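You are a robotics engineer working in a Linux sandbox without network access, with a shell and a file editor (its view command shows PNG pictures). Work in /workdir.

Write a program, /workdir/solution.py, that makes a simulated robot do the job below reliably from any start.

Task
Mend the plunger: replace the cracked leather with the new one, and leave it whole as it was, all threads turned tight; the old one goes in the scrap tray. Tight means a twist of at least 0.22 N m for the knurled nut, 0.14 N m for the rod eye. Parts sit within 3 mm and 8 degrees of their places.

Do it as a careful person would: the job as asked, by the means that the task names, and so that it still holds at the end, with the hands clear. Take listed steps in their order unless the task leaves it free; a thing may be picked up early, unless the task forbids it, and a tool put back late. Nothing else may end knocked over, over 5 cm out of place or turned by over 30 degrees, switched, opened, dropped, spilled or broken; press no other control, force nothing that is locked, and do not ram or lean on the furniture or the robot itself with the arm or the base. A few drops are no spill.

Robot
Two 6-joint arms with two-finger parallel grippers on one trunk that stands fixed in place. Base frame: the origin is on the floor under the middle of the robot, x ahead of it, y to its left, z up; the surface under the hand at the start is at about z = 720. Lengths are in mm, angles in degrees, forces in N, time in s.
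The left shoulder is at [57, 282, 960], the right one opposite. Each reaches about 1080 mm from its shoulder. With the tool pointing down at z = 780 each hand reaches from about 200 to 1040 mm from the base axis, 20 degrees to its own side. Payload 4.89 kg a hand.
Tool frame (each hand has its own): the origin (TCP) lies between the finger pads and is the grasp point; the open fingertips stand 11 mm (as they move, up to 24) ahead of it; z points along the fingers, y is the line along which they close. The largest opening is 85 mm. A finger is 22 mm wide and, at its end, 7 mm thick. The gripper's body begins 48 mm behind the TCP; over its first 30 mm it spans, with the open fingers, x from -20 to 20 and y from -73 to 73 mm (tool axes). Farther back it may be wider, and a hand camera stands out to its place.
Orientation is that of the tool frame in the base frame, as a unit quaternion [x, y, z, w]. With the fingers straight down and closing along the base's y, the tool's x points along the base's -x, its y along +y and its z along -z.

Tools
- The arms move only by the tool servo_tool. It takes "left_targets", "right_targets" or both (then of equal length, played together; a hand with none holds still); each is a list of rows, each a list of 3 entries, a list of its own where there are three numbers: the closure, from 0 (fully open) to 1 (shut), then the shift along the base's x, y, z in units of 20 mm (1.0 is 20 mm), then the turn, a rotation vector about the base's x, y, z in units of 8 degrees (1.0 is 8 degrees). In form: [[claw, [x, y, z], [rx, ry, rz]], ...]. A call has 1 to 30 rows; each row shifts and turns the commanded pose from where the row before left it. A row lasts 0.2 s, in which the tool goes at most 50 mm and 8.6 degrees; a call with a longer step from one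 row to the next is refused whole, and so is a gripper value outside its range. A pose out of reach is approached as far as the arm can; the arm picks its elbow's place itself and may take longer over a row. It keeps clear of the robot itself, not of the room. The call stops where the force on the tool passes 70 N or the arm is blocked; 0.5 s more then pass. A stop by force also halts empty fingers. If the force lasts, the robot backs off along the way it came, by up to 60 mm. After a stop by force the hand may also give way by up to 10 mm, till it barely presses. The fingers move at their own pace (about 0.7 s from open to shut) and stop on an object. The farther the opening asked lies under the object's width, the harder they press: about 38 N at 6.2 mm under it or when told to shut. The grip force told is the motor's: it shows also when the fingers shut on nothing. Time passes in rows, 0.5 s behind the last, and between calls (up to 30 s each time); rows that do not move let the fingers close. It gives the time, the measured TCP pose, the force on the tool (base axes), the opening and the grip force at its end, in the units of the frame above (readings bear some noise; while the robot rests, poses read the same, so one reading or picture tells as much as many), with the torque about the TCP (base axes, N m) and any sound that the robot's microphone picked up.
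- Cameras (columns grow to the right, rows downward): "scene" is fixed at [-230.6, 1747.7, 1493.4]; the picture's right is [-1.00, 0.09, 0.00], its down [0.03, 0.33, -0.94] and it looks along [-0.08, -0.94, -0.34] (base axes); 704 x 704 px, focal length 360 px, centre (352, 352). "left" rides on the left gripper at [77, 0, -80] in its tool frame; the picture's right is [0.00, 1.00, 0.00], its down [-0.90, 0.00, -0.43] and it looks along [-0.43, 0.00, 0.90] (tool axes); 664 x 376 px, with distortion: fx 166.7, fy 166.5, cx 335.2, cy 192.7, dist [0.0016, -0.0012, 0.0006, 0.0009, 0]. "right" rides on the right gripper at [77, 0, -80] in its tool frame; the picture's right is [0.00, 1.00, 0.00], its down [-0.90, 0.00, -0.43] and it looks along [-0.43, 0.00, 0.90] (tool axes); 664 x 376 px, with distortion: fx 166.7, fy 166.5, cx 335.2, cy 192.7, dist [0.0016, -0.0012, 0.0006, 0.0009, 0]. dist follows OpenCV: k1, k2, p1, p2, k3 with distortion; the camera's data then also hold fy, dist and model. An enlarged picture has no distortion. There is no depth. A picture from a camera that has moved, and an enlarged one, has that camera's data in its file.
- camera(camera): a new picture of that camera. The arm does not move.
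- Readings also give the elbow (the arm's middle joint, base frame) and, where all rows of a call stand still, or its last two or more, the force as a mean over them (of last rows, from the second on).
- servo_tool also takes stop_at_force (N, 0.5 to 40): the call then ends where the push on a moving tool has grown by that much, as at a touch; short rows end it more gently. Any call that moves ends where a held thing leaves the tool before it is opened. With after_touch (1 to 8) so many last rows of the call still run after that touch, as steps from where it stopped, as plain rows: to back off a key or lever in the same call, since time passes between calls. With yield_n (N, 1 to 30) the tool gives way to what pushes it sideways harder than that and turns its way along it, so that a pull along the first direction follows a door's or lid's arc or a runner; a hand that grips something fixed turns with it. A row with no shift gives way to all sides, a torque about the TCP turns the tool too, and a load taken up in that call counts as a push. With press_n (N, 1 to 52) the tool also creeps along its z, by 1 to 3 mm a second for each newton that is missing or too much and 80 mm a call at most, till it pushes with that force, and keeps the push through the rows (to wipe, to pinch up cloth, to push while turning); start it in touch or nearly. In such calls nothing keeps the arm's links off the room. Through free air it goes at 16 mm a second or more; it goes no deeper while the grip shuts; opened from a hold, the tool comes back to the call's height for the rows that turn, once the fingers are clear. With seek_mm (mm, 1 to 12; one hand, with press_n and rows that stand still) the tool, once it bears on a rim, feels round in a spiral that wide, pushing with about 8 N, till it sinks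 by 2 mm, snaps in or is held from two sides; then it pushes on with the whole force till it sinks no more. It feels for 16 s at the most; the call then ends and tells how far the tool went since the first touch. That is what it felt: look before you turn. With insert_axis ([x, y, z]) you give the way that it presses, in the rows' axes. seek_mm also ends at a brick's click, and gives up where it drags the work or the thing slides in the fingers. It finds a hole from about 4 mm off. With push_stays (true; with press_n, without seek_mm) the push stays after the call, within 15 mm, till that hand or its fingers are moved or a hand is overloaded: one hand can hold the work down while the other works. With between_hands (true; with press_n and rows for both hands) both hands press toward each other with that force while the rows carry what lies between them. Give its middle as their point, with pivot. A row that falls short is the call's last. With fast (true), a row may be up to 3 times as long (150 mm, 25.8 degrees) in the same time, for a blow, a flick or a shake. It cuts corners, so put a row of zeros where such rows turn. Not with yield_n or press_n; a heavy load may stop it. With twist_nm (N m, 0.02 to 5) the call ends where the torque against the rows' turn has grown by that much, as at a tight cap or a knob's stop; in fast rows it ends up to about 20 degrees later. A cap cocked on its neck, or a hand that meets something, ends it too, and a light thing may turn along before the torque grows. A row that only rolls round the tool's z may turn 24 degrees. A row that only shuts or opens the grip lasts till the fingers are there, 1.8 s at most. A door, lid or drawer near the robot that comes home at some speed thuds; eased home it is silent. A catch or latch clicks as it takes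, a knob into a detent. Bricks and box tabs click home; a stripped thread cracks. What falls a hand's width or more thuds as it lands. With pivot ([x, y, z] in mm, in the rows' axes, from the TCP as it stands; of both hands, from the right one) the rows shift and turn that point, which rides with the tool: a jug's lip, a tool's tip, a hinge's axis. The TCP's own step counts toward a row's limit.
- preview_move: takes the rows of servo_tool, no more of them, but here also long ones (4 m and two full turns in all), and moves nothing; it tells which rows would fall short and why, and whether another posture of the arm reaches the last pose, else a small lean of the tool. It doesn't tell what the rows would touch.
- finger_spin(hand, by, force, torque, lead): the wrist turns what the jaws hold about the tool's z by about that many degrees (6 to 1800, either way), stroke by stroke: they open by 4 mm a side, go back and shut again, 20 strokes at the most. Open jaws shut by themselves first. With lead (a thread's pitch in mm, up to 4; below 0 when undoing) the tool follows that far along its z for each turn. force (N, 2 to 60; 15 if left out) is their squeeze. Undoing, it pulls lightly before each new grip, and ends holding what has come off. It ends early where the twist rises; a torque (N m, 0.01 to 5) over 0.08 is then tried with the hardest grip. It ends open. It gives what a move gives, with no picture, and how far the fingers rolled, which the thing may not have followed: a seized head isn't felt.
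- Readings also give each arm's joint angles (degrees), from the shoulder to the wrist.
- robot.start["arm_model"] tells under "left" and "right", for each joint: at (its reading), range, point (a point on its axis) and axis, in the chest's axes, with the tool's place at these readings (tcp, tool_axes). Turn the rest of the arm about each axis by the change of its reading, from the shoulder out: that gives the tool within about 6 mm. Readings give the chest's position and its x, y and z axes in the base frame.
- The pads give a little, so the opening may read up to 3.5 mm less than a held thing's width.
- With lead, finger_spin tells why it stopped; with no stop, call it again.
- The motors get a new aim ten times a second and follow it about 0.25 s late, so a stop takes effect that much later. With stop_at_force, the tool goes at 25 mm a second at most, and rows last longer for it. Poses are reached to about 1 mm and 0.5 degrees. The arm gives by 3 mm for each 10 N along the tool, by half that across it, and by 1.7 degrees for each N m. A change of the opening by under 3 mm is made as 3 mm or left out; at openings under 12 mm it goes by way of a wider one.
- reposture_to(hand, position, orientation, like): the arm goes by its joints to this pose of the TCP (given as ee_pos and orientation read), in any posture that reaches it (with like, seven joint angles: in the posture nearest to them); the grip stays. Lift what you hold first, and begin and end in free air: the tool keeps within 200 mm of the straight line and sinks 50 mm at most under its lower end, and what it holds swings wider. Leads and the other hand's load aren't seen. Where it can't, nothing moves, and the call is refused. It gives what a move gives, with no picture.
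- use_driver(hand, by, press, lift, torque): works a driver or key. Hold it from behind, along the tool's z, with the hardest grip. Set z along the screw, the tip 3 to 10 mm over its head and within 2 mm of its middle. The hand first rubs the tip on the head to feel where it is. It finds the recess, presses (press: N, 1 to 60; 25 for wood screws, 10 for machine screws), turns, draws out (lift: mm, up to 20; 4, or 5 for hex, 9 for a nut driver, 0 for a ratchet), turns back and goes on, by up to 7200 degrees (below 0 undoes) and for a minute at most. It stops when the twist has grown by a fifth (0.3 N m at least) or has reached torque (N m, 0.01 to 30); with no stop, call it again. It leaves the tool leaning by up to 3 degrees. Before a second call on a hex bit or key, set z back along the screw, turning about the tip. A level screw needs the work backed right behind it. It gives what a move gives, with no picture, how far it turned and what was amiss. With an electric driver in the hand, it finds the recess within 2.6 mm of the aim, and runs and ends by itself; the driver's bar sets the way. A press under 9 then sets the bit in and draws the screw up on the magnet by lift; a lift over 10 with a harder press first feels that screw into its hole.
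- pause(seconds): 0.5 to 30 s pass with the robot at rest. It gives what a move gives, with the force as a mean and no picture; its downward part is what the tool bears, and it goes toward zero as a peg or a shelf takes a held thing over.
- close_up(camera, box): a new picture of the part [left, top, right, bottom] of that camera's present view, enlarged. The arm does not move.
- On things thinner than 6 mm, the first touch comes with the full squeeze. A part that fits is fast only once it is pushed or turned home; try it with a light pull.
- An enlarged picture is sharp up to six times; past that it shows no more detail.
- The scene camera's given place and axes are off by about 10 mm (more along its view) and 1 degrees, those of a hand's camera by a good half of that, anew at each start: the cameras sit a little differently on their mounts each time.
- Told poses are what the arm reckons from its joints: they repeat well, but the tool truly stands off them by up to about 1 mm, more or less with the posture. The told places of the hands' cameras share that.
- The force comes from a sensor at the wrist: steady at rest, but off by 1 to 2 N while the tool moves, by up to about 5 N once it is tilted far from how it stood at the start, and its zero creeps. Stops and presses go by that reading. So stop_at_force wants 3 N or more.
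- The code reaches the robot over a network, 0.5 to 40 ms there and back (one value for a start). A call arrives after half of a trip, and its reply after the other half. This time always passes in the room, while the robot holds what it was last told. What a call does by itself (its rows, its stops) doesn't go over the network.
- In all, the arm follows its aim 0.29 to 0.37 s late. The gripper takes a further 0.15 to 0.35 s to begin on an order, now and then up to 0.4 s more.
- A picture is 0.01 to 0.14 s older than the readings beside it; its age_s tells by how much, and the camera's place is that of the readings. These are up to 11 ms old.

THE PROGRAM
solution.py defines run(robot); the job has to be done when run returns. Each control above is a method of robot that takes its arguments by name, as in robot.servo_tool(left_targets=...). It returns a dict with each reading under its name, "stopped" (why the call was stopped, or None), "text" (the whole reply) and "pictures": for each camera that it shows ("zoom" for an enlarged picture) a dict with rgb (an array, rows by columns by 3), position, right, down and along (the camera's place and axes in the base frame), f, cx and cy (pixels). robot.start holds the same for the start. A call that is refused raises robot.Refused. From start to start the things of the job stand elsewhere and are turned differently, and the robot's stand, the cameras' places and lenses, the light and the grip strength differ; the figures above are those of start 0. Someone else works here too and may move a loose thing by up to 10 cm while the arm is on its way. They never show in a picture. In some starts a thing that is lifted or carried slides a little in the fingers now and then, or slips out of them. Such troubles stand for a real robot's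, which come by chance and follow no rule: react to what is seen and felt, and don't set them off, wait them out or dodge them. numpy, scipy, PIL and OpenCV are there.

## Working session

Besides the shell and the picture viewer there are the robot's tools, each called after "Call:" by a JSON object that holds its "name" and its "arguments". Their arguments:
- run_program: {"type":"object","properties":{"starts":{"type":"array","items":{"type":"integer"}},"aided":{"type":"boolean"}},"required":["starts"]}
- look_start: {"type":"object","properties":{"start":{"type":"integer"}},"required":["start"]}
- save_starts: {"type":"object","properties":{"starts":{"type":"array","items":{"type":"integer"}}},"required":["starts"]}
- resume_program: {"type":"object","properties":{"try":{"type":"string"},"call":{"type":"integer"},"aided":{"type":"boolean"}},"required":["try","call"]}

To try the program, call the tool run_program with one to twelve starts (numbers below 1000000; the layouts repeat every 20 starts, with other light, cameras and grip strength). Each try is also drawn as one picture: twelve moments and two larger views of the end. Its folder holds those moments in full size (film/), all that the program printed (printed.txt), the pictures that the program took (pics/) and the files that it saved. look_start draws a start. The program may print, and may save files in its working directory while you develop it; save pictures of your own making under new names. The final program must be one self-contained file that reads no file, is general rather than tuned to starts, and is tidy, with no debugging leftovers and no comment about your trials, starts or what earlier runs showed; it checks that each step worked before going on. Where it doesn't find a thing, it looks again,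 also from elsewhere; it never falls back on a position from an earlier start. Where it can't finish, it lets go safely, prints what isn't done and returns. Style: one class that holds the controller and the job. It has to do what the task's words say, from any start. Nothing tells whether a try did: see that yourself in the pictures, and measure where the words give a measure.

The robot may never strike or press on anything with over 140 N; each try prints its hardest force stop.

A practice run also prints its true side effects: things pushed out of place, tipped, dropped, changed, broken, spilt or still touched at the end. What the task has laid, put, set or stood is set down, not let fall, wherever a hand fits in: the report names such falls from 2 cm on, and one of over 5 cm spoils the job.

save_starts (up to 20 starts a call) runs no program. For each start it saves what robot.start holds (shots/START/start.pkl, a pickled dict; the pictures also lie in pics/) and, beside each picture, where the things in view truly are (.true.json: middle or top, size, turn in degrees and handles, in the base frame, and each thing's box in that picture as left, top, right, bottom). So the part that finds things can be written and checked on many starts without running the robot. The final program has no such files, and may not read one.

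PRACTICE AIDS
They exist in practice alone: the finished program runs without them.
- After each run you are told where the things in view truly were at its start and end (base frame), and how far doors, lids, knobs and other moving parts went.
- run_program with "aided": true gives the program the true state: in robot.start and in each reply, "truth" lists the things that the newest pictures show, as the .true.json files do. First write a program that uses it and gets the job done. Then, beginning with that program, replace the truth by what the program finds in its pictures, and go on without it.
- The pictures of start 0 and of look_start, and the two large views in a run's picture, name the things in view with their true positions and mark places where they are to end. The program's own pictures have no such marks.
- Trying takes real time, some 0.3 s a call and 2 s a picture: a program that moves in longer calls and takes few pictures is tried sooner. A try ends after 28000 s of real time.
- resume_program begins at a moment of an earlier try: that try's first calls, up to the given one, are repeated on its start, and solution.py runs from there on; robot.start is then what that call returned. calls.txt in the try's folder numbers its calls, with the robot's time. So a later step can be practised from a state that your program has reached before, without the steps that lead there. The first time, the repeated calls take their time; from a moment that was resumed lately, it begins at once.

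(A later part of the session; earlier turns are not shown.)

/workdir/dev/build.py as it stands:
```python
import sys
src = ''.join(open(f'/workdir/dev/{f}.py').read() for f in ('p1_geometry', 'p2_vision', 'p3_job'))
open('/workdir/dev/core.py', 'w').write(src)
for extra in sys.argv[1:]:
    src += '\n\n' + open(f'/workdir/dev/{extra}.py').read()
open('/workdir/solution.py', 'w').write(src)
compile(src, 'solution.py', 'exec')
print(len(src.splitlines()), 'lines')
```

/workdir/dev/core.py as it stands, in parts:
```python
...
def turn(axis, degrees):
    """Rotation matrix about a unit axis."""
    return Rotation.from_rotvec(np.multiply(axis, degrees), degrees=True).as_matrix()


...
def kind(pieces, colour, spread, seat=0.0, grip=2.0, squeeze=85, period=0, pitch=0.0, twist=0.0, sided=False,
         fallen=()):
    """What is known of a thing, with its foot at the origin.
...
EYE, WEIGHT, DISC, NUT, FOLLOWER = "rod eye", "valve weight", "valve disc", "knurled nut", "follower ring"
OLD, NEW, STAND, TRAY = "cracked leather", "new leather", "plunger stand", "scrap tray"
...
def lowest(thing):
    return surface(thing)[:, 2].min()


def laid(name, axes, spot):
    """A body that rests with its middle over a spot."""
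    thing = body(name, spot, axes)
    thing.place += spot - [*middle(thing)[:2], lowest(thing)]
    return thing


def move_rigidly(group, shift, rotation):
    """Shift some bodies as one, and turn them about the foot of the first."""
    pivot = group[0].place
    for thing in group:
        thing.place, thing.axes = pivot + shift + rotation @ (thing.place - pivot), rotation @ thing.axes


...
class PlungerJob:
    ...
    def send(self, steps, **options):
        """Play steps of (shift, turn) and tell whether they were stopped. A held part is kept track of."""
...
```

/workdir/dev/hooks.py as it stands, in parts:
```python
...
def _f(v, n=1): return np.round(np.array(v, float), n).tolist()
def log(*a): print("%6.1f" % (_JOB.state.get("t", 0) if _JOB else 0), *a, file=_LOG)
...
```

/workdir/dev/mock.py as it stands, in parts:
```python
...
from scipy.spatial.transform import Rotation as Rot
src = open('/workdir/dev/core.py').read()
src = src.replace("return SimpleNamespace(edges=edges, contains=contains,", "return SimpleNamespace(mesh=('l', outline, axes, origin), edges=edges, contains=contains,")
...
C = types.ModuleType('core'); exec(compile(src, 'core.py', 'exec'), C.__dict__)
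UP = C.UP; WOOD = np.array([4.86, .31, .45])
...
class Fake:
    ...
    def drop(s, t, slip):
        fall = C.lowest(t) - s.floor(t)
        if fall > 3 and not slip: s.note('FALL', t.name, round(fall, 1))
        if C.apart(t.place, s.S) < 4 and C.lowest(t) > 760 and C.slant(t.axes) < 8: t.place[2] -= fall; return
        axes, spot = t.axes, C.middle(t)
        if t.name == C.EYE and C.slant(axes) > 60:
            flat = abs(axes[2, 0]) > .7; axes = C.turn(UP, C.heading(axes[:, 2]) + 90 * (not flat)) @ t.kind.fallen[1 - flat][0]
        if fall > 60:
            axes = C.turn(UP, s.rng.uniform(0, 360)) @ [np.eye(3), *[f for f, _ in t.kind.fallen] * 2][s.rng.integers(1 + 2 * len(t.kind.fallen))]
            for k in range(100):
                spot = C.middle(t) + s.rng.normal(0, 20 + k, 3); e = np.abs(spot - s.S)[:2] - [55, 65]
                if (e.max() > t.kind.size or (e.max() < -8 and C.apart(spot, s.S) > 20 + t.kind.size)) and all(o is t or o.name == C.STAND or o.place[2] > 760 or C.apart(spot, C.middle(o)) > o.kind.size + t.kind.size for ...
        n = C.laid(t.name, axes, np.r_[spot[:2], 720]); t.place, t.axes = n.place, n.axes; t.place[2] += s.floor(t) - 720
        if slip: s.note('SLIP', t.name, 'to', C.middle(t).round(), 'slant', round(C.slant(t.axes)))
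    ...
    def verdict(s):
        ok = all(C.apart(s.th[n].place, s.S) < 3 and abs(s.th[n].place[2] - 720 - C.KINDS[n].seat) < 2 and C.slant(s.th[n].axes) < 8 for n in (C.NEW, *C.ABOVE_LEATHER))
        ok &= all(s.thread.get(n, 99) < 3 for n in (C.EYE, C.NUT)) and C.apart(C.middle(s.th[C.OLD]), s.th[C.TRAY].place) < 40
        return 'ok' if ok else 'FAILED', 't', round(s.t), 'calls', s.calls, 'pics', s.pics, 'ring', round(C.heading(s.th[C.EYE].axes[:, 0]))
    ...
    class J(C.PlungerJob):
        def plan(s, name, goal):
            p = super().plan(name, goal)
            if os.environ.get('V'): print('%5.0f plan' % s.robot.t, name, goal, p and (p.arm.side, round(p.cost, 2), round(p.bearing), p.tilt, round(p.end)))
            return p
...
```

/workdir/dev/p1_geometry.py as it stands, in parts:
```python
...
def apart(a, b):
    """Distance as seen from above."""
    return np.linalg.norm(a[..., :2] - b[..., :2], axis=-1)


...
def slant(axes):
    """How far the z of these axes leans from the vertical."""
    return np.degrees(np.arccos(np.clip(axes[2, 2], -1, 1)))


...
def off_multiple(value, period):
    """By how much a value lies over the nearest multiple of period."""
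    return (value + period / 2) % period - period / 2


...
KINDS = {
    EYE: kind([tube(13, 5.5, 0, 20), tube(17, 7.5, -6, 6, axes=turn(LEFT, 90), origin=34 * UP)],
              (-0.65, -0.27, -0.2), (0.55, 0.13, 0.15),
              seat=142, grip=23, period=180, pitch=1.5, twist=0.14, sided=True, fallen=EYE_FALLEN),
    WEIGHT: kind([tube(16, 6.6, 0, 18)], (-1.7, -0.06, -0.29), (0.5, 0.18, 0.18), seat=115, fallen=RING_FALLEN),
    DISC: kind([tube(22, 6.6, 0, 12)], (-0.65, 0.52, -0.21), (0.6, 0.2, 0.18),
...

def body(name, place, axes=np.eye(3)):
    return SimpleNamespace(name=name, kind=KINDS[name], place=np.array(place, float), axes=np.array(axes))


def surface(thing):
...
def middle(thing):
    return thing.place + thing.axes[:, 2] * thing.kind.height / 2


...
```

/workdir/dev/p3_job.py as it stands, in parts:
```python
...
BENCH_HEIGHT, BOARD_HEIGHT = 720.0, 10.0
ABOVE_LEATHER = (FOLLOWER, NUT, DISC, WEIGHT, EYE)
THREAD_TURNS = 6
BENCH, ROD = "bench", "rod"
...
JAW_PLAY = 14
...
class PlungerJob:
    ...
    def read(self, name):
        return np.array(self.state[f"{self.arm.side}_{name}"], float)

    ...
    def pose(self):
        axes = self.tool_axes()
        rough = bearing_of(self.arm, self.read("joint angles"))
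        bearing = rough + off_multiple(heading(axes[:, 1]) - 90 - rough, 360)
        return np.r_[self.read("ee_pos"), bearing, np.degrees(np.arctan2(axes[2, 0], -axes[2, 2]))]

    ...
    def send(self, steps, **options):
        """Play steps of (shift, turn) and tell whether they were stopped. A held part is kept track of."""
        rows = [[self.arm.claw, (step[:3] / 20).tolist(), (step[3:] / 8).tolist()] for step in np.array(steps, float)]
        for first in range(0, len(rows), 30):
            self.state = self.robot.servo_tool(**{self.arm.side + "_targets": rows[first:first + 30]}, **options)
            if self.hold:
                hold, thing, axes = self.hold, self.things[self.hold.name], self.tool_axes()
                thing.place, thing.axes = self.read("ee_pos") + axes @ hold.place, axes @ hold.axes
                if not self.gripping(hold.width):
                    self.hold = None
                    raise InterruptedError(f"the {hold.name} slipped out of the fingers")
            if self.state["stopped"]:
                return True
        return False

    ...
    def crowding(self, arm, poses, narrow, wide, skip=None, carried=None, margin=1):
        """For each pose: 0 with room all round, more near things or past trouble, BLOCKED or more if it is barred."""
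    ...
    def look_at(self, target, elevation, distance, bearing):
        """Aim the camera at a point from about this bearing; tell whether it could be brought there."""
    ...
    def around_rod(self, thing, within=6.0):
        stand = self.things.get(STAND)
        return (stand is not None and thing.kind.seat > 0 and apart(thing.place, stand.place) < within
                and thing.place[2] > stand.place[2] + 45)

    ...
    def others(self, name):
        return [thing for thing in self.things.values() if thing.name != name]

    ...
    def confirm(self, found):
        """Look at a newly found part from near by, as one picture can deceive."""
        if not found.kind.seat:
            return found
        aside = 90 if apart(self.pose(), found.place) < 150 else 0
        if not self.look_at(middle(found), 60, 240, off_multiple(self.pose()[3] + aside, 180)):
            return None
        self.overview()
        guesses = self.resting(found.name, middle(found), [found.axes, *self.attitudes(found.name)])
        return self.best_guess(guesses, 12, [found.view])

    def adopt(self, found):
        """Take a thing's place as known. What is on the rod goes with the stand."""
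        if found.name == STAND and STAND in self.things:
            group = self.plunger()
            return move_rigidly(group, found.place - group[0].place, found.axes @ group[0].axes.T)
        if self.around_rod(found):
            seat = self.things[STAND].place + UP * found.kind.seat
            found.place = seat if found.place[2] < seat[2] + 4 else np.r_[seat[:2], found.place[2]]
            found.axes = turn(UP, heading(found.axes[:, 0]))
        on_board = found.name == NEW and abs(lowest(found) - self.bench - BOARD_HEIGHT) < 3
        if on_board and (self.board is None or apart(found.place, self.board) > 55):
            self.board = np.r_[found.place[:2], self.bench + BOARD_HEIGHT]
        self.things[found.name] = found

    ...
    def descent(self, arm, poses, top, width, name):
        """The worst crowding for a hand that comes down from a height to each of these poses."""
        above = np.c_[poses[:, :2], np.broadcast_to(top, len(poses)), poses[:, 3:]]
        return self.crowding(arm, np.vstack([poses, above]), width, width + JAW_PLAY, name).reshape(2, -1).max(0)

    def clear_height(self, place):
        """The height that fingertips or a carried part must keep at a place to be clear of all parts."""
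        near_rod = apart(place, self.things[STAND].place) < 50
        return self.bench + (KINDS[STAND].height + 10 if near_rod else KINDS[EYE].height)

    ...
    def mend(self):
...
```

```bash
cd /workdir && python3 - <<'EOF'
p='dev/p1_geometry.py'; s=open(p).read()
old='''def body(name, place, axes=np.eye(3)):
    return SimpleNamespace(name=name, kind=KINDS[name], place=np.array(place, float), axes=np.array(axes))
'''
new='''def body(name, place, axes=np.eye(3)):
    """A thing at a place. Once it is lost, the place only tells where to begin looking."""
    return SimpleNamespace(name=name, kind=KINDS[name], place=np.array(place, float), axes=np.array(axes), lost=False)
'''
assert old in s; open(p,'w').write(s.replace(old,new))
p='dev/p3_job.py'; s=open(p).read()
for old,new in [('''                    self.hold = None
                    raise InterruptedError(f"the {hold.name} slipped''','''                    self.hold, thing.lost = None, True
                    raise InterruptedError(f"the {hold.name} slipped'''),
("if thing.name != name]","if thing.name != name and not thing.lost]"),
('''        aside = 90 if apart(self.pose(), found.place) < 150 else 0
        if not self.look_at(middle(found), 60, 240, off_multiple(self.pose()[3] + aside, 180)):
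''','''        bearing = off_multiple(self.pose()[3] + 90 * (apart(self.pose(), found.place) < 150), 180)
        if not any(self.look_at(middle(found), 60, distance, bearing) for distance in (240, 330)):
''')]:
    assert s.count(old)==1, old; s=s.replace(old,new)
open(p,'w').write(s)
# mock: a slipped part comes to rest in a real attitude
p='dev/mock.py'; s=open(p).read()
s=s.replace("        if fall > 60:\n","        if slip and fall <= 60 and 12 < abs(C.off_multiple(C.slant(axes), 90)): axes = np.eye(3)\n        if fall > 60:\n")
open(p,'w').write(s)
EOF
python3 dev/build.py; export OMP_NUM_THREADS=1 OPENBLAS_NUM_THREADS=1; (SLIP=0.1 MOVE=0.15 python3 dev/mock.py 34 $(seq 100 129) > /tmp/a.txt 2>&1 & SLIP=0.1 MOVE=0.15 python3 dev/mock.py $(seq 130 149) 203 214 223 234 243 254 263 274 283 294 > /tmp/b.txt 2>&1; wait); grep -h "START\|Giving\|Error\|HIT\|RAM\|FALL\|REACH" /tmp/a.txt /tmp/b.txt | cut -c1-150
```

```text
1370 lines
Still running in the background as job /tmp/bash_jobs.1000/145d8c151c9c (pid 2143).
```

```bash
cd /workdir && cat /tmp/bash_jobs.1000/145d8c151c9c/stdout | cut -c1-140; cat /tmp/a.txt /tmp/b.txt | grep -c SLIP; cat /tmp/a.txt /tmp/b.txt | grep -c MOVED
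```

```text
1370 lines
START 34 ok t 722 calls 356 pics 104 ring -2 real 40
START 100 ok t 666 calls 330 pics 100 ring -2 real 39
START 101 ok t 712 calls 355 pics 109 ring -1 real 36
START 102 ok t 661 calls 325 pics 118 ring 178 real 53
START 103 ok t 658 calls 323 pics 92 ring 178 real 29
START 104 ok t 670 calls 332 pics 95 ring -1 real 33
START 105 ok t 671 calls 333 pics 96 ring -2 real 32
Giving up: it has been tried too often. Not done: valve weight to the rod; rod eye to the rod; cracked leather to the scrap tray
START 106 FAILED t 806 calls 384 pics 266 ring -75 real 89
START 107 ok t 703 calls 348 pics 114 ring -2 real 40
START 108 ok t 675 calls 335 pics 103 ring -2 real 39
START 109 ok t 701 calls 347 pics 109 ring -2 real 43
Giving up: it has been tried too often. Not done: valve weight to the rod; rod eye to the rod; cracked leather to the scrap tray
START 110 FAILED t 839 calls 425 pics 124 ring -90 real 47
START 111 ok t 695 calls 342 pics 106 ring -1 real 43
Giving up: it has been tried too often. Not done: knurled nut to the rod; valve disc to the rod; valve weight to the rod; rod eye to the rod
START 112 FAILED t 630 calls 313 pics 122 ring -90 real 51
Giving up: it has been tried too often. Not done: valve weight to the rod; rod eye to the rod; cracked leather to the scrap tray
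START 113 FAILED t 704 calls 347 pics 119 ring -90 real 51
Giving up: it has been tried too often. Not done: follower ring to the rod; knurled nut to the rod; valve disc to the rod; valve weight to t
START 114 FAILED t 527 calls 264 pics 148 ring 90 real 75
Giving up: it has been tried too often. Not done: valve weight to the rod; rod eye to the rod; cracked leather to the scrap tray
START 115 FAILED t 1447 calls 788 pics 183 ring -90 real 93
START 116 ok t 663 calls 326 pics 101 ring -2 real 37
START 117 ok t 734 calls 366 pics 124 ring -2 real 57
START 118 ok t 653 calls 323 pics 92 ring -2 real 32
START 119 ok t 664 calls 327 pics 106 ring -2 real 44
START 120 ok t 705 calls 351 pics 113 ring -2 real 40
START 121 ok t 691 calls 341 pics 103 ring -1 real 39
START 122 ok t 657 calls 325 pics 101 ring -2 real 38
Giving up: it has been tried too often. Not done: follower ring to the rod; knurled nut to the rod; valve disc to the rod; valve weight to t
START 123 FAILED t 547 calls 277 pics 97 ring 90 real 33
START 124 ok t 674 calls 332 pics 96 ring -2 real 32
START 125 ok t 658 calls 325 pics 97 ring -2 real 36
START 126 ok t 713 calls 353 pics 104 ring -2 real 42
START 127 ok t 776 calls 389 pics 123 ring 178 real 45
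START 128 ok t 707 calls 353 pics 114 ring -2 real 45
START 129 ok t 697 calls 345 pics 110 ring 179 real 47
START 130 ok t 720 calls 358 pics 121 ring -2 real 45
Giving up: it has been tried too often. Not done: valve weight to the rod; rod eye to the rod; cracked leather to the scrap tray
START 131 FAILED t 776 calls 392 pics 130 ring -90 real 58
START 132 ok t 660 calls 325 pics 97 ring -2 real 39
START 133 ok t 644 calls 322 pics 97 ring -2 real 38
START 134 ok t 666 calls 328 pics 97 ring 178 real 39
START 135 ok t 640 calls 320 pics 91 ring -2 real 30
START 136 ok t 651 calls 323 pics 100 ring -2 real 37
START 137 ok t 648 calls 324 pics 92 ring -2 real 31
START 138 ok t 688 calls 342 pics 111 ring -2 real 42
Giving up: it has been tried too often. Not done: knurled nut to the rod; valve disc to the rod; valve weight to the rod; rod eye to the rod
START 139 FAILED t 921 calls 488 pics 135 ring -105 real 60
START 140 FAILED t 683 calls 341 pics 113 ring -2 real 45
START 141 ok t 678 calls 334 pics 100 ring -1 real 35
Giving up: it has been tried too often. Not done: valve disc to the rod; valve weight to the rod; rod eye to the rod; cracked leather to the
START 142 FAILED t 688 calls 341 pics 124 ring -105 real 49
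START 143 ok t 698 calls 341 pics 106 ring 178 real 38
START 144 ok t 738 calls 367 pics 115 ring -2 real 47
START 145 ok t 683 calls 337 pics 102 ring -2 real 41
Giving up: it has been tried too often. Not done: follower ring to the rod; knurled nut to the rod; valve disc to the rod; valve weight to t
START 146 FAILED t 720 calls 381 pics 108 ring -90 real 65
   [mock 364] HIT rod eye [13.8 -3.  15.8 50.5 54.3] [ 454. -259.  758.  -60.  -42.]
   [mock 364] HIT rod eye [15.2 -1.9 19.7 53.9 56.6] [ 454. -259.  763.  -60.  -42.]
   [mock 385] FALL new leather 6.9
   [mock 385] HIT rod eye [16.7 -2.5 10.1 45.1 49.6] [ 456. -264.  755.  -60.  -42.]
START 147 ok t 728 calls 361 pics 125 ring -2 real 60
START 148 ok t 824 calls 416 pics 129 ring -2 real 55
START 149 ok t 684 calls 337 pics 109 ring -2 real 47
   [mock 540] HIT new leather [-2.8 28.5 66.  96.  99.7] [706. 100. 810. -75. -17.]
START 203 ok t 699 calls 347 pics 103 ring 178 real 38
Giving up: it has been tried too often. Not done: valve weight to the rod; rod eye to the rod; cracked leather to the scrap tray
START 214 FAILED t 734 calls 357 pics 129 ring 90 real 54
START 223 ok t 706 calls 347 pics 110 ring 178 real 39
START 234 ok t 662 calls 323 pics 100 ring 178 real 36
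START 243 ok t 767 calls 383 pics 113 ring 178 real 33
START 254 ok t 678 calls 334 pics 98 ring -2 real 33
START 263 ok t 696 calls 344 pics 100 ring 178 real 32
START 274 ok t 670 calls 330 pics 97 ring 178 real 39
Giving up: it has been tried too often. Not done: valve disc to the bench; knurled nut to the bench; follower ring to the bench; cracked lea
START 283 FAILED t 325 calls 166 pics 65 ring 90 real 26
START 294 ok t 670 calls 331 pics 102 ring 178 real 45
77
57
```

```bash
cd /workdir && python3 - <<'EOF'
import re
for f in ('/tmp/a.txt','/tmp/b.txt'):
    buf=[]
    for l in open(f):
        buf.append(l.rstrip()[:130])
        if l.startswith('START'):
            if 'FAILED' in l:
                prev=None;n=0
                for b in buf:
                    if 'has taken' in b: continue
                    k=re.sub(r'\[mock \d+\]','',b)
                    if k==prev: n+=1; continue
                    if n: print('      x',n+1)
                    n=0; prev=k; print(b)
                print()
            buf=[]
EOF
```

```text
   [mock 103] SLIP rod eye to [539.  52. 731.] slant 102
Trying again: the rod eye slipped out of the fingers.
   [mock 577] SLIP valve weight to [639.  -7. 760.] slant 90
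Trying again: the valve weight slipped out of the fingers.
   [mock 711] touch new leather 0
Trying again: the fingers met something beside the valve weight.
   [mock 725] touch new leather 0
Trying again: the fingers met something beside the valve weight.
   [mock 736] touch new leather 0
Trying again: the fingers met something beside the valve weight.
   [mock 751] touch new leather 0
Trying again: the fingers met something beside the valve weight.
   [mock 761] touch new leather 0
Trying again: the fingers met something beside the valve weight.
Trying again: the valve weight is not where it was seen.
      x 2
   [mock 788] touch new leather 0
Trying again: the fingers met something beside the valve weight.
   [mock 798] touch new leather 0
Trying again: the fingers met something beside the valve weight.
Giving up: it has been tried too often. Not done: valve weight to the rod; rod eye to the rod; cracked leather to the scrap tray
START 106 FAILED t 806 calls 384 pics 266 ring -75 real 89

   [mock 129] SLIP valve weight to [606. -91. 760.] slant 90
Trying again: the valve weight slipped out of the fingers.
Trying again: the valve weight does not go down to its place.
      x 2
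   [mock 690] SLIP valve weight to [556. -97. 736.] slant 90
Then the valve weight slipped out of the fingers.
Giving up: it has been tried too often. Not done: valve weight to the rod; rod eye to the rod; cracked leather to the scrap tray
START 110 FAILED t 839 calls 425 pics 124 ring -90 real 47

   [mock 15] MOVED new leather [ 697. -312.  730.]
   [mock 340] SLIP new leather to [ 700. -314.  759.] slant 90
Trying again: the new leather slipped out of the fingers.
   [mock 374] MOVED new leather [454. -14. 720.]
   [mock 377] touch new leather 0
Trying again: the fingers met something beside the new leather.
   [mock 457] SLIP knurled nut to [ 616. -110.  761.] slant 90
Trying again: the knurled nut slipped out of the fingers.
Giving up: it has been tried too often. Not done: knurled nut to the rod; valve disc to the rod; valve weight to the rod; rod eye 
START 112 FAILED t 630 calls 313 pics 122 ring -90 real 51

   [mock 156] SLIP valve disc to [509.  71. 726.] slant 0
Trying again: the valve disc slipped out of the fingers.
   [mock 537] SLIP valve weight to [567. -91. 736.] slant 90
Trying again: the valve weight slipped out of the fingers.
Giving up: it has been tried too often. Not done: valve weight to the rod; rod eye to the rod; cracked leather to the scrap tray
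START 113 FAILED t 704 calls 347 pics 119 ring -90 real 51

   [mock 376] SLIP follower ring to [706.  48. 767.] slant 90
Trying again: the follower ring slipped out of the fingers.
   [mock 388] touch new leather 0
Trying again: the fingers met something beside the follower ring.
   [mock 403] touch new leather 0
Trying again: the fingers met something beside the follower ring.
   [mock 418] touch new leather 0
Trying again: the fingers met something beside the follower ring.
   [mock 431] touch new leather 0
Trying again: the fingers met something beside the follower ring.
   [mock 462] touch new leather 0
Trying again: the fingers met something beside the follower ring.
   [mock 475] touch new leather 0
Trying again: the fingers met something beside the follower ring.
   [mock 491] touch new leather 0
Trying again: the fingers met something beside the follower ring.
   [mock 504] touch new leather 0
Trying again: the fingers met something beside the follower ring.
   [mock 521] MOVED rod eye [587.  69. 720.]
   [mock 521] touch new leather 0
Trying again: the fingers met something beside the follower ring.
Giving up: it has been tried too often. Not done: follower ring to the rod; knurled nut to the rod; valve disc to the rod; valve w
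START 114 FAILED t 527 calls 264 pics 148 ring 90 real 75

   [mock 2] MOVED new leather [ 769. -274.  730.]
   [mock 320] SLIP cracked leather to [758. 285. 734.] slant 0
Trying again: the cracked leather slipped out of the fingers.
   [mock 399] SLIP follower ring to [668.  34. 767.] slant 90
Trying again: the follower ring slipped out of the fingers.
Trying again: the follower ring does not go down to its place.
   [mock 491] MOVED valve disc [574.  92. 720.]
Trying again: the follower ring does not go down to its place.
      x 3
   [mock 677] SLIP follower ring to [665.  19. 767.] slant 90
Then the follower ring slipped out of the fingers.
   [mock 889] SLIP valve weight to [ 539. -128.  736.] slant 90
Trying again: the valve weight slipped out of the fingers.
Trying again: the valve weight does not go down to its place.
      x 8
Giving up: it has been tried too often. Not done: valve weight to the rod; rod eye to the rod; cracked leather to the scrap tray
START 115 FAILED t 1447 calls 788 pics 183 ring -90 real 93

   [mock 269] MOVED knurled nut [748. -85. 720.]
   [mock 315] SLIP cracked leather to [724.  24. 754.] slant 180
Trying again: the cracked leather slipped out of the fingers.
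   [mock 391] SLIP follower ring to [543. -81. 743.] slant 90
Trying again: the follower ring slipped out of the fingers.
   [mock 543] MOVED valve weight [656. -89. 720.]
Giving up: it has been tried too often. Not done: follower ring to the rod; knurled nut to the rod; valve disc to the rod; valve w
START 123 FAILED t 547 calls 277 pics 97 ring 90 real 33

   [mock 21] MOVED new leather [ 618. -272.  720.]
   [mock 543] SLIP valve weight to [ 494. -152.  736.] slant 90
Trying again: the valve weight slipped out of the fingers.
Trying again: the valve weight does not go down to its place.
      x 2
   [mock 711] SLIP valve weight to [ 568. -129.  736.] slant 90
Trying again: the valve weight slipped out of the fingers.
   [mock 726] touch plunger stand 0
Trying again: the fingers met something beside the valve weight.
   [mock 734] touch plunger stand 0
Trying again: the fingers met something beside the valve weight.
   [mock 747] touch plunger stand 0
Trying again: the fingers met something beside the valve weight.
   [mock 755] touch plunger stand 0
Trying again: the fingers met something beside the valve weight.
   [mock 769] touch plunger stand 0
Trying again: the fingers met something beside the valve weight.
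Giving up: it has been tried too often. Not done: valve weight to the rod; rod eye to the rod; cracked leather to the scrap tray
START 131 FAILED t 776 calls 392 pics 130 ring -90 real 58

   [mock 305] MOVED rod eye [ 482. -129.  720.]
   [mock 403] SLIP knurled nut to [563. -93. 727.] slant 0
Trying again: the knurled nut slipped out of the fingers.
   [mock 422] SLIP knurled nut to [ 573. -104.  737.] slant 90
Trying again: the knurled nut slipped out of the fingers.
   [mock 430] MOVED knurled nut [525. -82. 737.]
   [mock 480] SLIP knurled nut to [ 410. -100.  727.] slant 180
Trying again: the knurled nut slipped out of the fingers.
Trying again: the knurled nut does not go down to its place.
      x 2
   [mock 617] SLIP knurled nut to [ 410. -100.  727.] slant 180
Then the knurled nut slipped out of the fingers.
Trying again: the knurled nut does not go down to its place.
      x 4
Giving up: it has been tried too often. Not done: knurled nut to the rod; valve disc to the rod; valve weight to the rod; rod eye 
START 139 FAILED t 921 calls 488 pics 135 ring -105 real 60

Trying again: the knurled nut slipped out of the fingers.
   [mock 335] SLIP cracked leather to [676.  26. 754.] slant 180
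Trying again: the cracked leather slipped out of the fingers.
   [mock 352] SLIP cracked leather to [729. 263. 734.] slant 180
Trying again: the cracked leather slipped out of the fingers.
The plunger is mended, and the old leather lies in the scrap tray.
START 140 FAILED t 683 calls 341 pics 113 ring -2 real 45

   [mock 261] SLIP knurled nut to [ 437. -157.  727.] slant 0
Trying again: the knurled nut slipped out of the fingers.
   [mock 516] SLIP valve disc to [ 607. -125.  766.] slant 90
Trying again: the valve disc slipped out of the fingers.
Giving up: it has been tried too often. Not done: valve disc to the rod; valve weight to the rod; rod eye to the rod; cracked leat
START 142 FAILED t 688 calls 341 pics 124 ring -105 real 49

   [mock 367] SLIP follower ring to [650. 164. 743.] slant 90
Trying again: the follower ring slipped out of the fingers.
Trying again: the follower ring does not go down to its place.
      x 3
   [mock 597] SLIP follower ring to [650.  30. 889.] slant 180
Trying again: the follower ring slipped out of the fingers.
Trying again: the follower ring does not go down to its place.
   [mock 654] SLIP follower ring to [615. 196. 743.] slant 90
Then the follower ring slipped out of the fingers.
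   [mock 673] SLIP follower ring to [610. 190. 735.] slant 180
Trying again: the follower ring slipped out of the fingers.
   [mock 686] SLIP follower ring to [641.  76. 759.] slant 0
Trying again: the follower ring slipped out of the fingers.
Trying again: the right hand has no free way.
Giving up: it has been tried too often. Not done: follower ring to the rod; knurled nut to the rod; valve disc to the rod; valve w
START 146 FAILED t 720 calls 381 pics 108 ring -90 real 65

   [mock 2] MOVED scrap tray [ 617. -184.  720.]
   [mock 16] MOVED new leather [669. 226. 720.]
   [mock 564] SLIP valve weight to [544.  14. 736.] slant 90
Trying again: the valve weight slipped out of the fingers.
Giving up: it has been tried too often. Not done: valve weight to the rod; rod eye to the rod; cracked leather to the scrap tray
START 214 FAILED t 734 calls 357 pics 129 ring 90 real 54

   [mock 158] SLIP valve disc to [503.  33. 742.] slant 90
Trying again: the valve disc slipped out of the fingers.
Giving up: it has been tried too often. Not done: valve disc to the bench; knurled nut to the bench; follower ring to the bench; c
START 283 FAILED t 325 calls 166 pics 65 ring 90 real 26
```

```bash
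cd /workdir && export OMP_NUM_THREADS=1; cat > dev/t27.py <<'EOF'
import sys; sys.path.insert(0, '/workdir/dev')
from mock import *
n = int(sys.argv[1]); r = Fake(n % 20, n, .1, .15)
def st(t): return '%s slant %.0f axis %s' % (C.middle(t).round(1), C.slant(t.axes), t.axes[:, 2].round(2))
class J(C.PlungerJob):
    def plan(s, name, goal):
        p = super().plan(name, goal)
        print('%5.0f plan' % r.t, name, goal, p and (p.arm.side, round(float(p.cost), 2), round(p.bearing), p.tilt, round(p.end)), '| believed', st(s.things[name]), '| true', st(r.th[name])); return p
    def put(s, goal, tilt):
        n = s.hold.name; print('      put', s.pose().round(), 'believed', st(s.things[n]), '| true', st(r.th[n])); return super().put(goal, tilt)
    def release(s):
        n = s.hold.name; print('      release', s.pose().round(), 'believed', st(s.things[n]), '| true', st(r.th[n])); return super().release()
J(r).mend()
EOF
(python3 dev/t27.py 283 > /tmp/c.txt & python3 dev/t27.py 214 > /tmp/d.txt; wait); grep -A16 SLIP /tmp/c.txt | cut -c1-230;  grep -A16 SLIP /tmp/d.txt | cut -c1-230
```

```text
   [mock 158] SLIP valve disc to [503.  33. 742.] slant 90
Trying again: the valve disc slipped out of the fingers.
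  166 plan valve disc bench ('right', 0.34, -99, 48, -42) | believed [503.   32.8 742. ] slant 90 axis [0.15 0.99 0.  ] | true [503.   32.8 742. ] slant 90 axis [-0.15 -0.99  0.  ]
      put [500.  14. 763. -99.  48.] believed [503.   32.8 754. ] slant 90 axis [0.15 0.99 0.  ] | true [503.   32.8 754. ] slant 90 axis [-0.15 -0.99 -0.  ]
      release [502.  15. 745. -30. -42.] believed [510.1  10.1 726. ] slant 180 axis [-0. -0. -1.] | true [510.  10. 726.] slant 0 axis [0. 0. 1.]
  187 plan valve disc bench ('right', 0.59, -30, 0, 0) | believed [510.3   9.9 726. ] slant 180 axis [-0. -0. -1.] | true [510.  10. 726.] slant 0 axis [0. 0. 1.]
      put [510.  10. 755. -30.  -0.] believed [510.2   9.9 738. ] slant 180 axis [-0. -0. -1.] | true [510.  10. 738.] slant 0 axis [0. 0. 1.]
      release [510.  10. 743. -30.  -0.] believed [510.  10. 726.] slant 180 axis [-0. -0. -1.] | true [509.8  10.1 726. ] slant 0 axis [0. 0. 1.]
  206 plan valve disc bench ('right', 0.59, -30, 0, 0) | believed [509.9  10.1 726. ] slant 180 axis [-0. -0. -1.] | true [509.8  10.1 726. ] slant 0 axis [0. 0. 1.]
      put [510.  10. 755. -30.  -0.] believed [509.9  10.1 738. ] slant 180 axis [-0. -0. -1.] | true [509.8  10.1 738. ] slant 0 axis [0. 0. 1.]
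      release [510.  10. 743. -30.  -0.] believed [510.  10. 726.] slant 180 axis [-0. -0. -1.] | true [509.9  10.  726. ] slant 0 axis [0. 0. 1.]
  222 plan valve disc bench ('right', 0.59, -30, 0, 0) | believed [510.  10. 726.] slant 180 axis [-0. -0. -1.] | true [509.9  10.  726. ] slant 0 axis [0. 0. 1.]
      put [510.  10. 755. -30.  -0.] believed [510.  10. 738.] slant 180 axis [-0. -0. -1.] | true [509.9  10.  738. ] slant 0 axis [0. 0. 1.]
      release [510.  10. 743. -30.  -0.] believed [510.  10. 726.] slant 180 axis [-0. -0. -1.] | true [509.9  10.  726. ] slant 0 axis [0. 0. 1.]
  239 plan valve disc bench ('right', 0.59, -30, 0, 0) | believed [510.  10. 726.] slant 180 axis [-0. -0. -1.] | true [509.9  10.  726. ] slant 0 axis [0. 0. 1.]
      put [510.  10. 755. -30.  -0.] believed [510.  10. 738.] slant 180 axis [-0. -0. -1.] | true [509.9  10.  738. ] slant 0 axis [0. 0. 1.]
      release [510.  10. 743. -30.  -0.] believed [510.  10. 726.] slant 180 axis [-0. -0. -1.] | true [509.9  10.  726. ] slant 0 axis [0. 0. 1.]
   [mock 564] SLIP valve weight to [544.  14. 736.] slant 90
Trying again: the valve weight slipped out of the fingers.
  571 plan valve weight bench ('left', 0.49, 63, -35, 55) | believed [544.4  14.5 736. ] slant 90 axis [0.45 0.89 0.  ] | true [544.4  14.4 736. ] slant 90 axis [0.45 0.89 0.  ]
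      put [538.   1. 763.  63. -35.] believed [544.4  14.4 748. ] slant 90 axis [0.45 0.89 0.  ] | true [544.4  14.4 748. ] slant 90 axis [0.45 0.89 0.  ]
      release [723. 237. 744.  30.  55.] believed [710.1 230.  729. ] slant 180 axis [ 0. -0. -1.] | true [710. 230. 729.] slant 180 axis [ 0. -0. -1.]
  599 plan valve weight bench ('left', 0.66, 30, 17, 17) | believed [709.9 230.  729. ] slant 180 axis [-0.  0. -1.] | true [710. 230. 729.] slant 180 axis [ 0. -0. -1.]
      put [712. 231. 759.  30.  17.] believed [710. 230. 741.] slant 180 axis [-0.  0. -1.] | true [710. 230. 741.] slant 180 axis [ 0. -0. -1.]
      release [712. 232. 747.  30.  17.] believed [710.1 230.1 729. ] slant 180 axis [-0. -0. -1.] | true [710.1 230.1 729. ] slant 180 axis [ 0. -0. -1.]
  617 plan valve weight bench ('left', 0.66, 30, 17, 17) | believed [710.1 230.1 729. ] slant 180 axis [-0.  0. -1.] | true [710.1 230.1 729. ] slant 180 axis [ 0. -0. -1.]
      put [712. 232. 759.  30.  17.] believed [710.1 230.1 741. ] slant 180 axis [-0.  0. -1.] | true [710.1 230.1 741. ] slant 180 axis [ 0. -0. -1.]
      release [712. 231. 747.  30.  17.] believed [710. 230. 729.] slant 180 axis [ 0. -0. -1.] | true [710.1 230.  729. ] slant 180 axis [ 0. -0. -1.]
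  633 plan valve weight bench ('left', 0.66, 30, 17, 17) | believed [710.  230.1 729. ] slant 180 axis [-0.  0. -1.] | true [710.1 230.  729. ] slant 180 axis [ 0. -0. -1.]
      put [712. 232. 759.  30.  17.] believed [710.  230.1 741. ] slant 180 axis [-0.  0. -1.] | true [710.  230.1 741. ] slant 180 axis [ 0. -0. -1.]
      release [712. 232. 747.  30.  17.] believed [710.  230.1 729. ] slant 180 axis [ 0. -0. -1.] | true [710.1 230.1 729. ] slant 180 axis [ 0. -0. -1.]
  650 plan valve weight bench ('left', 0.66, 30, 17, 17) | believed [710.1 230.1 729. ] slant 180 axis [-0.  0. -1.] | true [710.1 230.1 729. ] slant 180 axis [ 0. -0. -1.]
      put [713. 231. 759.  30.  17.] believed [710.2 230.  741. ] slant 180 axis [-0.  0. -1.] | true [710.1 230.1 741. ] slant 180 axis [ 0. -0. -1.]
      release [712. 231. 747.  30.  17.] believed [710.1 230.  729. ] slant 180 axis [-0.  0. -1.] | true [710.1 230.  729. ] slant 180 axis [ 0. -0. -1.]
```

```bash
cd /workdir && python3 - <<'EOF'
p='dev/p3_job.py'; s=open(p).read()
for old,new in [('''        if self.around_rod(found):
            seat = self.things[STAND].place + UP * found.kind.seat
''','''        if found.name in PLAIN_RINGS and slant(found.axes) > 90:
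            move_rigidly([found], found.axes[:, 2] * found.kind.height, turn(found.axes[:, 0], 180))
        if self.around_rod(found):
            seat = self.things[STAND].place + UP * found.kind.seat
'''),
('''        """Take a thing's place as known. What is on the rod goes with the stand."""''','''        """Take a thing's place as known. What is on the rod goes with the stand; a ring's lower face is its foot."""'''),
('''ABOVE_LEATHER = (FOLLOWER, NUT, DISC, WEIGHT, EYE)
''','''PLAIN_RINGS = (FOLLOWER, NUT, DISC, WEIGHT)
ABOVE_LEATHER = (*PLAIN_RINGS, EYE)
'''),
('''        above = np.c_[poses[:, :2], np.broadcast_to(top, len(poses)), poses[:, 3:]]
        return self.crowding(arm, np.vstack([poses, above]), width, width + JAW_PLAY, name).reshape(2, -1).max(0)
''','''        above = np.c_[poses[:, :2], np.broadcast_to(top, len(poses)), poses[:, 3:]]
        path = np.linspace(poses, above, 5).reshape(-1, 5)
        return self.crowding(arm, path, width, width + JAW_PLAY, name).reshape(5, -1).max(0)
''')]:
    assert s.count(old)==1, old; s=s.replace(old,new)
open(p,'w').write(s)
p='dev/mock.py'; s=open(p).read()
s=s.replace("        n = C.laid(t.name, axes, np.r_[spot[:2], 720]);","        if t.name in (C.FOLLOWER, C.NUT, C.DISC, C.WEIGHT) and C.slant(axes) > 100: axes = axes @ C.turn(C.AHEAD, 180)\n        n = C.laid(t.name, axes, np.r_[spot[:2], 720]);")
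s=s.replace("C.apart(C.middle(s.th[C.OLD]), s.th[C.TRAY].place) < 40","C.lowest(s.th[C.OLD]) < 726 and bool(np.all(np.abs((C.middle(s.th[C.OLD]) - s.th[C.TRAY].place) @ s.th[C.TRAY].axes)[:2] < [70, 60]))")
open(p,'w').write(s)
EOF
cat > dev/fails.py <<'EOF'
import re, sys
tot = ok = slips = moves = 0
for f in sys.argv[1:]:
    buf=[]
    for l in open(f):
        buf.append(l.rstrip()[:130]); slips += 'SLIP' in l; moves += 'MOVED' in l
        if l.startswith('START'):
            tot += 1; ok += ' ok ' in l
            if 'FAILED' in l or any(k in b for b in buf for k in ('HIT', 'RAM', 'FALL', 'REACH')):
                seen = {}
                for b in buf:
                    if 'has taken' in b or 'slipped out' in b: continue
                    k=re.sub(r'\[mock \d+\]','',b); seen[k] = seen.get(k, 0) + 1
                for k, n in seen.items(): print(k, 'x%d' % n if n > 1 else '')
                print()
            buf=[]
    if buf: print('UNFINISHED', *buf[-6:], sep='\n')
print(ok, 'of', tot, 'slips', slips, 'moves', moves)
EOF
python3 dev/build.py; export OMP_NUM_THREADS=1 OPENBLAS_NUM_THREADS=1; (SLIP=0.1 MOVE=0.15 python3 dev/mock.py 106 110 112 113 114 115 123 > /tmp/a.txt 2>&1 & SLIP=0.1 MOVE=0.15 python3 dev/mock.py 131 139 140 142 146 214 283 > /tmp/b.txt 2>&1; wait); python3 dev/fails.py /tmp/a.txt /tmp/b.txt
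```

```text
1374 lines
    SLIP rod eye to [539.  52. 731.] slant 102 
    SLIP valve weight to [639.  -7. 760.] slant 90 
    touch new leather 0 x7
Trying again: the fingers met something beside the valve weight. x7
Trying again: the valve weight is not where it was seen. x2
Giving up: it has been tried too often. Not done: valve weight to the rod; rod eye to the rod; cracked leather to the scrap tray 
START 106 FAILED t 811 calls 381 pics 266 ring -75 real 97 

13 of 14 slips 33 moves 14
```

```bash
cd /workdir && export OMP_NUM_THREADS=1; python3 dev/t27.py 106 > /tmp/c.txt; grep -A30 "SLIP valve" /tmp/c.txt | cut -c1-230
```

```text
   [mock 577] SLIP valve weight to [639.  -7. 760.] slant 90
Trying again: the valve weight slipped out of the fingers.
  702 plan valve weight bench ('left', 1.02, 109, -35, 55) | believed [638.8  -6.9 759.8] slant 90 axis [ 0.33 -0.94  0.  ] | true [638.8  -6.9 760. ] slant 90 axis [ 0.33 -0.94  0.  ]
   [mock 711] touch new leather 0
Trying again: the fingers met something beside the valve weight.
  712 plan valve weight bench ('right', 1.57, -71, 48, -42) | believed [638.8  -7.  760. ] slant 90 axis [ 0.33 -0.94  0.  ] | true [638.8  -6.9 760. ] slant 90 axis [ 0.33 -0.94  0.  ]
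   [mock 725] touch new leather 0
Trying again: the fingers met something beside the valve weight.
  726 plan valve weight bench ('right', 1.06, -71, 58, -32) | believed [638.8  -6.9 760. ] slant 90 axis [ 0.33 -0.94  0.  ] | true [638.8  -6.9 760. ] slant 90 axis [ 0.33 -0.94  0.  ]
   [mock 735] touch new leather 0
Trying again: the fingers met something beside the valve weight.
  737 plan valve weight bench ('right', 1.06, 109, -35, 55) | believed [638.8  -6.9 760. ] slant 90 axis [ 0.33 -0.94  0.  ] | true [638.8  -6.9 760. ] slant 90 axis [ 0.33 -0.94  0.  ]
   [mock 750] touch new leather 0
Trying again: the fingers met something beside the valve weight.
  752 plan valve weight bench ('right', 1.0, 109, -44, 46) | believed [638.7  -6.8 760. ] slant 90 axis [ 0.33 -0.94  0.  ] | true [638.8  -6.9 760. ] slant 90 axis [ 0.33 -0.94  0.  ]
   [mock 760] touch new leather 0
Trying again: the fingers met something beside the valve weight.
  762 plan valve weight bench ('right', 1.51, -71, 68, -22) | believed [638.7  -6.7 760. ] slant 90 axis [ 0.33 -0.94  0.  ] | true [638.8  -6.9 760. ] slant 90 axis [ 0.33 -0.94  0.  ]
Trying again: the valve weight is not where it was seen.
  774 plan valve weight bench ('right', 2.22, -71, 68, -22) | believed [638.8  -6.9 760. ] slant 90 axis [ 0.33 -0.94  0.  ] | true [638.8  -6.9 760. ] slant 90 axis [ 0.33 -0.94  0.  ]
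Trying again: the valve weight is not where it was seen.
  781 plan valve weight bench ('right', 2.5, -71, 48, -42) | believed [638.8  -6.9 760. ] slant 90 axis [ 0.33 -0.94  0.  ] | true [638.8  -6.9 760. ] slant 90 axis [ 0.33 -0.94  0.  ]
   [mock 792] touch new leather 0
Trying again: the fingers met something beside the valve weight.
  793 plan valve weight bench ('right', 2.56, 109, -35, 55) | believed [638.8  -6.9 760. ] slant 90 axis [ 0.33 -0.94  0.  ] | true [638.8  -6.9 760. ] slant 90 axis [ 0.33 -0.94  0.  ]
   [mock 806] touch new leather 0
Trying again: the fingers met something beside the valve weight.
Giving up: it has been tried too often. Not done: valve weight to the rod; rod eye to the rod; cracked leather to the scrap tray
```

```bash
cd /workdir && export OMP_NUM_THREADS=1; python3 - <<'EOF'
p='dev/p3_job.py'; s=open(p).read()
old=s[s.index("        above = np.c_[poses[:, :2], np.broadcast_to(top"):s.index("    def clear_height")]
new='''        shares = np.linspace(0, 1, 11) ** 1.5
        path = np.tile(poses, (len(shares), 1))
        path[:, 2] += np.outer(shares, top - poses[:, 2]).ravel()
        return self.crowding(arm, path, width, width + JAW_PLAY, name).reshape(len(shares), -1).max(0)

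'''
open(p,'w').write(s.replace(old,new))
EOF
python3 dev/build.py; (python3 dev/t27.py 106 > /tmp/c.txt & V=1 python3 dev/mock.py 0 14 > /tmp/d.txt; wait); grep -A14 "SLIP valve" /tmp/c.txt | cut -c1-230; cat /tmp/d.txt; grep -h PLAN runs/024_start214/log.txt runs/024_start201/log.txt
```

```text
1375 lines
   [mock 577] SLIP valve weight to [639.  -7. 760.] slant 90
Trying again: the valve weight slipped out of the fingers.
  702 plan valve weight bench ('left', 5.07, 79, -35, -35) | believed [638.8  -6.9 759.8] slant 90 axis [ 0.33 -0.94  0.  ] | true [638.8  -6.9 760. ] slant 90 axis [ 0.33 -0.94  0.  ]
      put [634. -21. 786.  79. -35.] believed [636.7  -6.5 772. ] slant 90 axis [ 0.33 -0.94  0.  ] | true [636.7  -6.5 772. ] slant 90 axis [ 0.33 -0.94  0.  ]
      release [506. -85. 750.  75. -35.] believed [510.  -70.1 736. ] slant 90 axis [ 0.26 -0.97 -0.  ] | true [510.  -70.1 736. ] slant 90 axis [ 0.26 -0.97 -0.  ]
  726 plan valve weight bench ('left', 0.44, 105, -35, 55) | believed [510.  -70.1 736. ] slant 90 axis [-0.26  0.97  0.  ] | true [510.  -70.1 736. ] slant 90 axis [ 0.26 -0.97 -0.  ]
      put [514. -85. 763. 105. -35.] believed [510.  -70.1 748. ] slant 90 axis [-0.26  0.97  0.  ] | true [510.  -70.1 748. ] slant 90 axis [ 0.26 -0.97 -0.  ]
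      release [525. -70. 744.   0.  55.] believed [510. -70. 729.] slant 180 axis [-0. -0. -1.] | true [509.9 -70.  729. ] slant 0 axis [-0.  0.  1.]
  747 plan valve weight rod ('left', 0.6, 0, 0, 0) | believed [509.8 -70.  729. ] slant 0 axis [ 0. -0.  1.] | true [509.9 -70.  729. ] slant 0 axis [-0.  0.  1.]
      put [510. -70. 757.   0.   0.] believed [509.9 -69.9 741. ] slant 0 axis [ 0. -0.  1.] | true [509.9 -69.9 741. ] slant 0 axis [-0.  0.  1.]
      release [650.  30. 860.  -0.   0.] believed [650.  30. 844.] slant 0 axis [ 0. -0.  1.] | true [649.9  30.  844. ] slant 0 axis [-0.  0.  1.]
  769 plan rod eye rod ('left', 0.05, 15, 0, 0) | believed [510.2  30.  745.5] slant 0 axis [0. 0. 1.] | true [510.   30.  745.5] slant 0 axis [-0. -0.  1.]
      put [510.  30. 779.  15.   0.] believed [510.1  30.1 757.5] slant 0 axis [0. 0. 1.] | true [510.   30.1 757.5] slant 0 axis [-0. -0.  1.]
The rod eye has taken a twist of 0.58 N m.
      release [650.  30. 911. -91.   0.] believed [649.9  30.  887.6] slant 0 axis [0. 0. 1.] | true [650.   30.  887.5] slant 0 axis [-0. -0.  1.]
   22 plan rod eye bench ('right', np.float64(-0.04), -90, 0, 0)
  120 plan valve weight bench ('right', np.float64(0.6), 0, 0, 0)
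  144 plan valve disc bench ('right', np.float64(0.13), 0, 0, 0)
  168 plan knurled nut bench ('right', np.float64(0.68), -120, 0, 0)
  272 plan follower ring bench ('right', np.float64(0.72), -15, -35, -35)
  299 plan cracked leather scrap tray ('right', np.float64(0.32), 0, -35, -35)
  332 plan new leather rod ('right', np.float64(0.39), 0, -35, -35)
  359 plan follower ring rod ('right', np.float64(0.26), 0, -35, -35)
  387 plan knurled nut rod ('right', np.float64(0.52), -5, 0, 0)
The knurled nut has taken a twist of 0.68 N m.
  504 plan valve disc rod ('right', np.float64(0.51), 0, 0, 0)
  527 plan valve weight rod ('right', np.float64(0.6), 0, 0, 0)
  550 plan rod eye rod ('right', np.float64(0.05), 0, 0, 0)
The rod eye has taken a twist of 0.57 N m.
The plunger is mended, and the old leather lies in the scrap tray.
START 0 ok t 653 calls 324 pics 97 ring -1 real 51
   22 plan rod eye bench ('right', np.float64(-0.04), -90, 0, 0)
  121 plan valve weight bench ('right', np.float64(0.6), 0, 0, 0)
  145 plan valve disc bench ('right', np.float64(0.13), 0, 0, 0)
  170 plan knurled nut bench ('right', np.float64(0.68), -120, 0, 0)
  273 plan follower ring bench ('right', np.float64(0.72), -15, -35, -35)
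  300 plan cracked leather scrap tray ('right', np.float64(0.31), 0, -35, -35)
  333 plan new leather rod ('right', np.float64(0.43), 120, -35, -35)
  367 plan follower ring rod ('right', np.float64(0.26), 0, -35, -35)
  393 plan knurled nut rod ('right', np.float64(0.52), 7, 0, 0)
The knurled nut has taken a twist of 0.67 N m.
  512 plan valve disc rod ('right', np.float64(0.51), 0, 0, 0)
  535 plan valve weight rod ('right', np.float64(0.6), 0, 0, 0)
  558 plan rod eye rod ('right', np.float64(0.05), 0, 0, 0)
The rod eye has taken a twist of 0.58 N m.
The plunger is mended, and the old leather lies in the scrap tray.
START 14 ok t 662 calls 326 pics 97 ring 178 real 46
  57.0 PLAN rod eye bench ('right', [-0.04, -90.7, 0.0, 0.0]) cpu 0.1
 160.6 PLAN valve weight bench ('right', [0.6, -0.15, 0.0, 0.0]) cpu 0.7
 189.3 PLAN valve disc bench ('right', [0.13, -0.04, 0.0, 0.0]) cpu 0.5
 219.8 PLAN knurled nut bench ('right', [0.68, -120.04, 0.0, 0.0]) cpu 0.2
 321.2 PLAN knurled nut bench ('right', [0.03, -129.14, 0.0, 0.0]) cpu 0.1
 363.9 PLAN follower ring bench ('right', [0.76, -1.2, -35.0, -35.0]) cpu 1.0
 398.0 PLAN cracked leather scrap tray ('right', [0.31, 1.51, -35.0, -35.0]) cpu 0.8
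 434.0 PLAN new leather rod ('right', [0.32, 117.94, -35.0, -35.0]) cpu 0.9
 473.2 PLAN follower ring rod ('right', [0.26, 0.61, -35.0, -35.0]) cpu 0.9
 507.3 PLAN knurled nut rod ('right', [0.51, -0.26, 0.0, 0.0]) cpu 0.2
 642.0 PLAN valve disc rod ('right', [0.51, 0.12, 0.0, 0.0]) cpu 0.5
 668.0 PLAN valve weight rod ('right', [0.6, -0.83, 0.0, 0.0]) cpu 0.6
 695.0 PLAN rod eye rod ('right', [0.05, 0.19, 0.0, 0.0]) cpu 0.1
 716.4 PLAN rod eye rod ('right', [0.11, 178.22, 0.0, 0.0]) cpu 0.1
  39.7 PLAN rod eye bench ('right', [-0.04, -91.25, 0.0, 0.0]) cpu 0.1
 142.4 PLAN valve weight bench ('right', [0.6, 0.25, 0.0, 0.0]) cpu 0.9
 171.8 PLAN valve disc bench ('right', [0.13, 0.27, 0.0, 0.0]) cpu 0.5
 200.3 PLAN knurled nut bench ('right', [0.68, -134.73, 0.0, 0.0]) cpu 0.3
 311.1 PLAN follower ring bench ('right', [0.69, -3.6, 35.0, 35.0]) cpu 0.9
 347.2 PLAN cracked leather scrap tray ('right', [0.33, 0.09, -35.0, -35.0]) cpu 0.8
 387.4 PLAN new leather rod ('right', [0.37, 29.93, -35.0, -35.0]) cpu 0.8
 432.4 PLAN follower ring rod ('right', [0.27, -0.03, -35.0, -35.0]) cpu 1.5
 465.8 PLAN knurled nut rod ('right', [0.51, -0.16, 0.0, 0.0]) cpu 0.2
 589.3 PLAN valve disc rod ('right', [0.51, -0.2, 0.0, 0.0]) cpu 0.5
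 632.8 PLAN valve weight rod ('right', [0.6, -0.17, 0.0, 0.0]) cpu 0.7
 672.6 PLAN rod eye rod ('right', [0.05, 0.32, 0.0, 0.0]) cpu 0.1
```

```bash
cd /workdir && cat > dev/drops.py <<'EOF'
class Drops(Askew):
    """Practice only: the fingers are opened in mid-carry now and then, to exercise the recovery."""
    left = 3; rng = None
    def glide(self, goal, exact=False, retreat=True):
        if self.rng is None:
            self.rng = np.random.default_rng(int(self.robot.start["pictures"]["left"]["rgb"].astype(int).sum())); self.done = self.rng.random() < 0.6
        start = self.pose()
        if self.hold and self.left and apart(start, goal) > 60 and self.rng.random() < 0.24:
            self.left -= 1
            super().glide(start + (goal - start) * self.rng.uniform(0.1, 1))
            log("DROP", self.hold.name, _f(middle(self.things[self.hold.name])))
            self.arm.claw = float(np.clip(1 - (self.hold.width + 12) / 85, 0, 1)); self.send([np.zeros(6)])
        return super().glide(goal, exact, retreat)
def run(robot):
    job = Drops(robot)
    try: job.mend()
    except Exception: _tb.print_exc(file=_sys.stdout)
    log("END")
EOF
python3 dev/build.py hooks askew drops; cp dev/core.py /tmp/core_run.py; export OMP_NUM_THREADS=1 OPENBLAS_NUM_THREADS=1; (SLIP=0.15 MOVE=0.15 nice python3 dev/mock.py $(seq 300 339) > /tmp/a.txt 2>&1 &)
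```

```text
1500 lines
```

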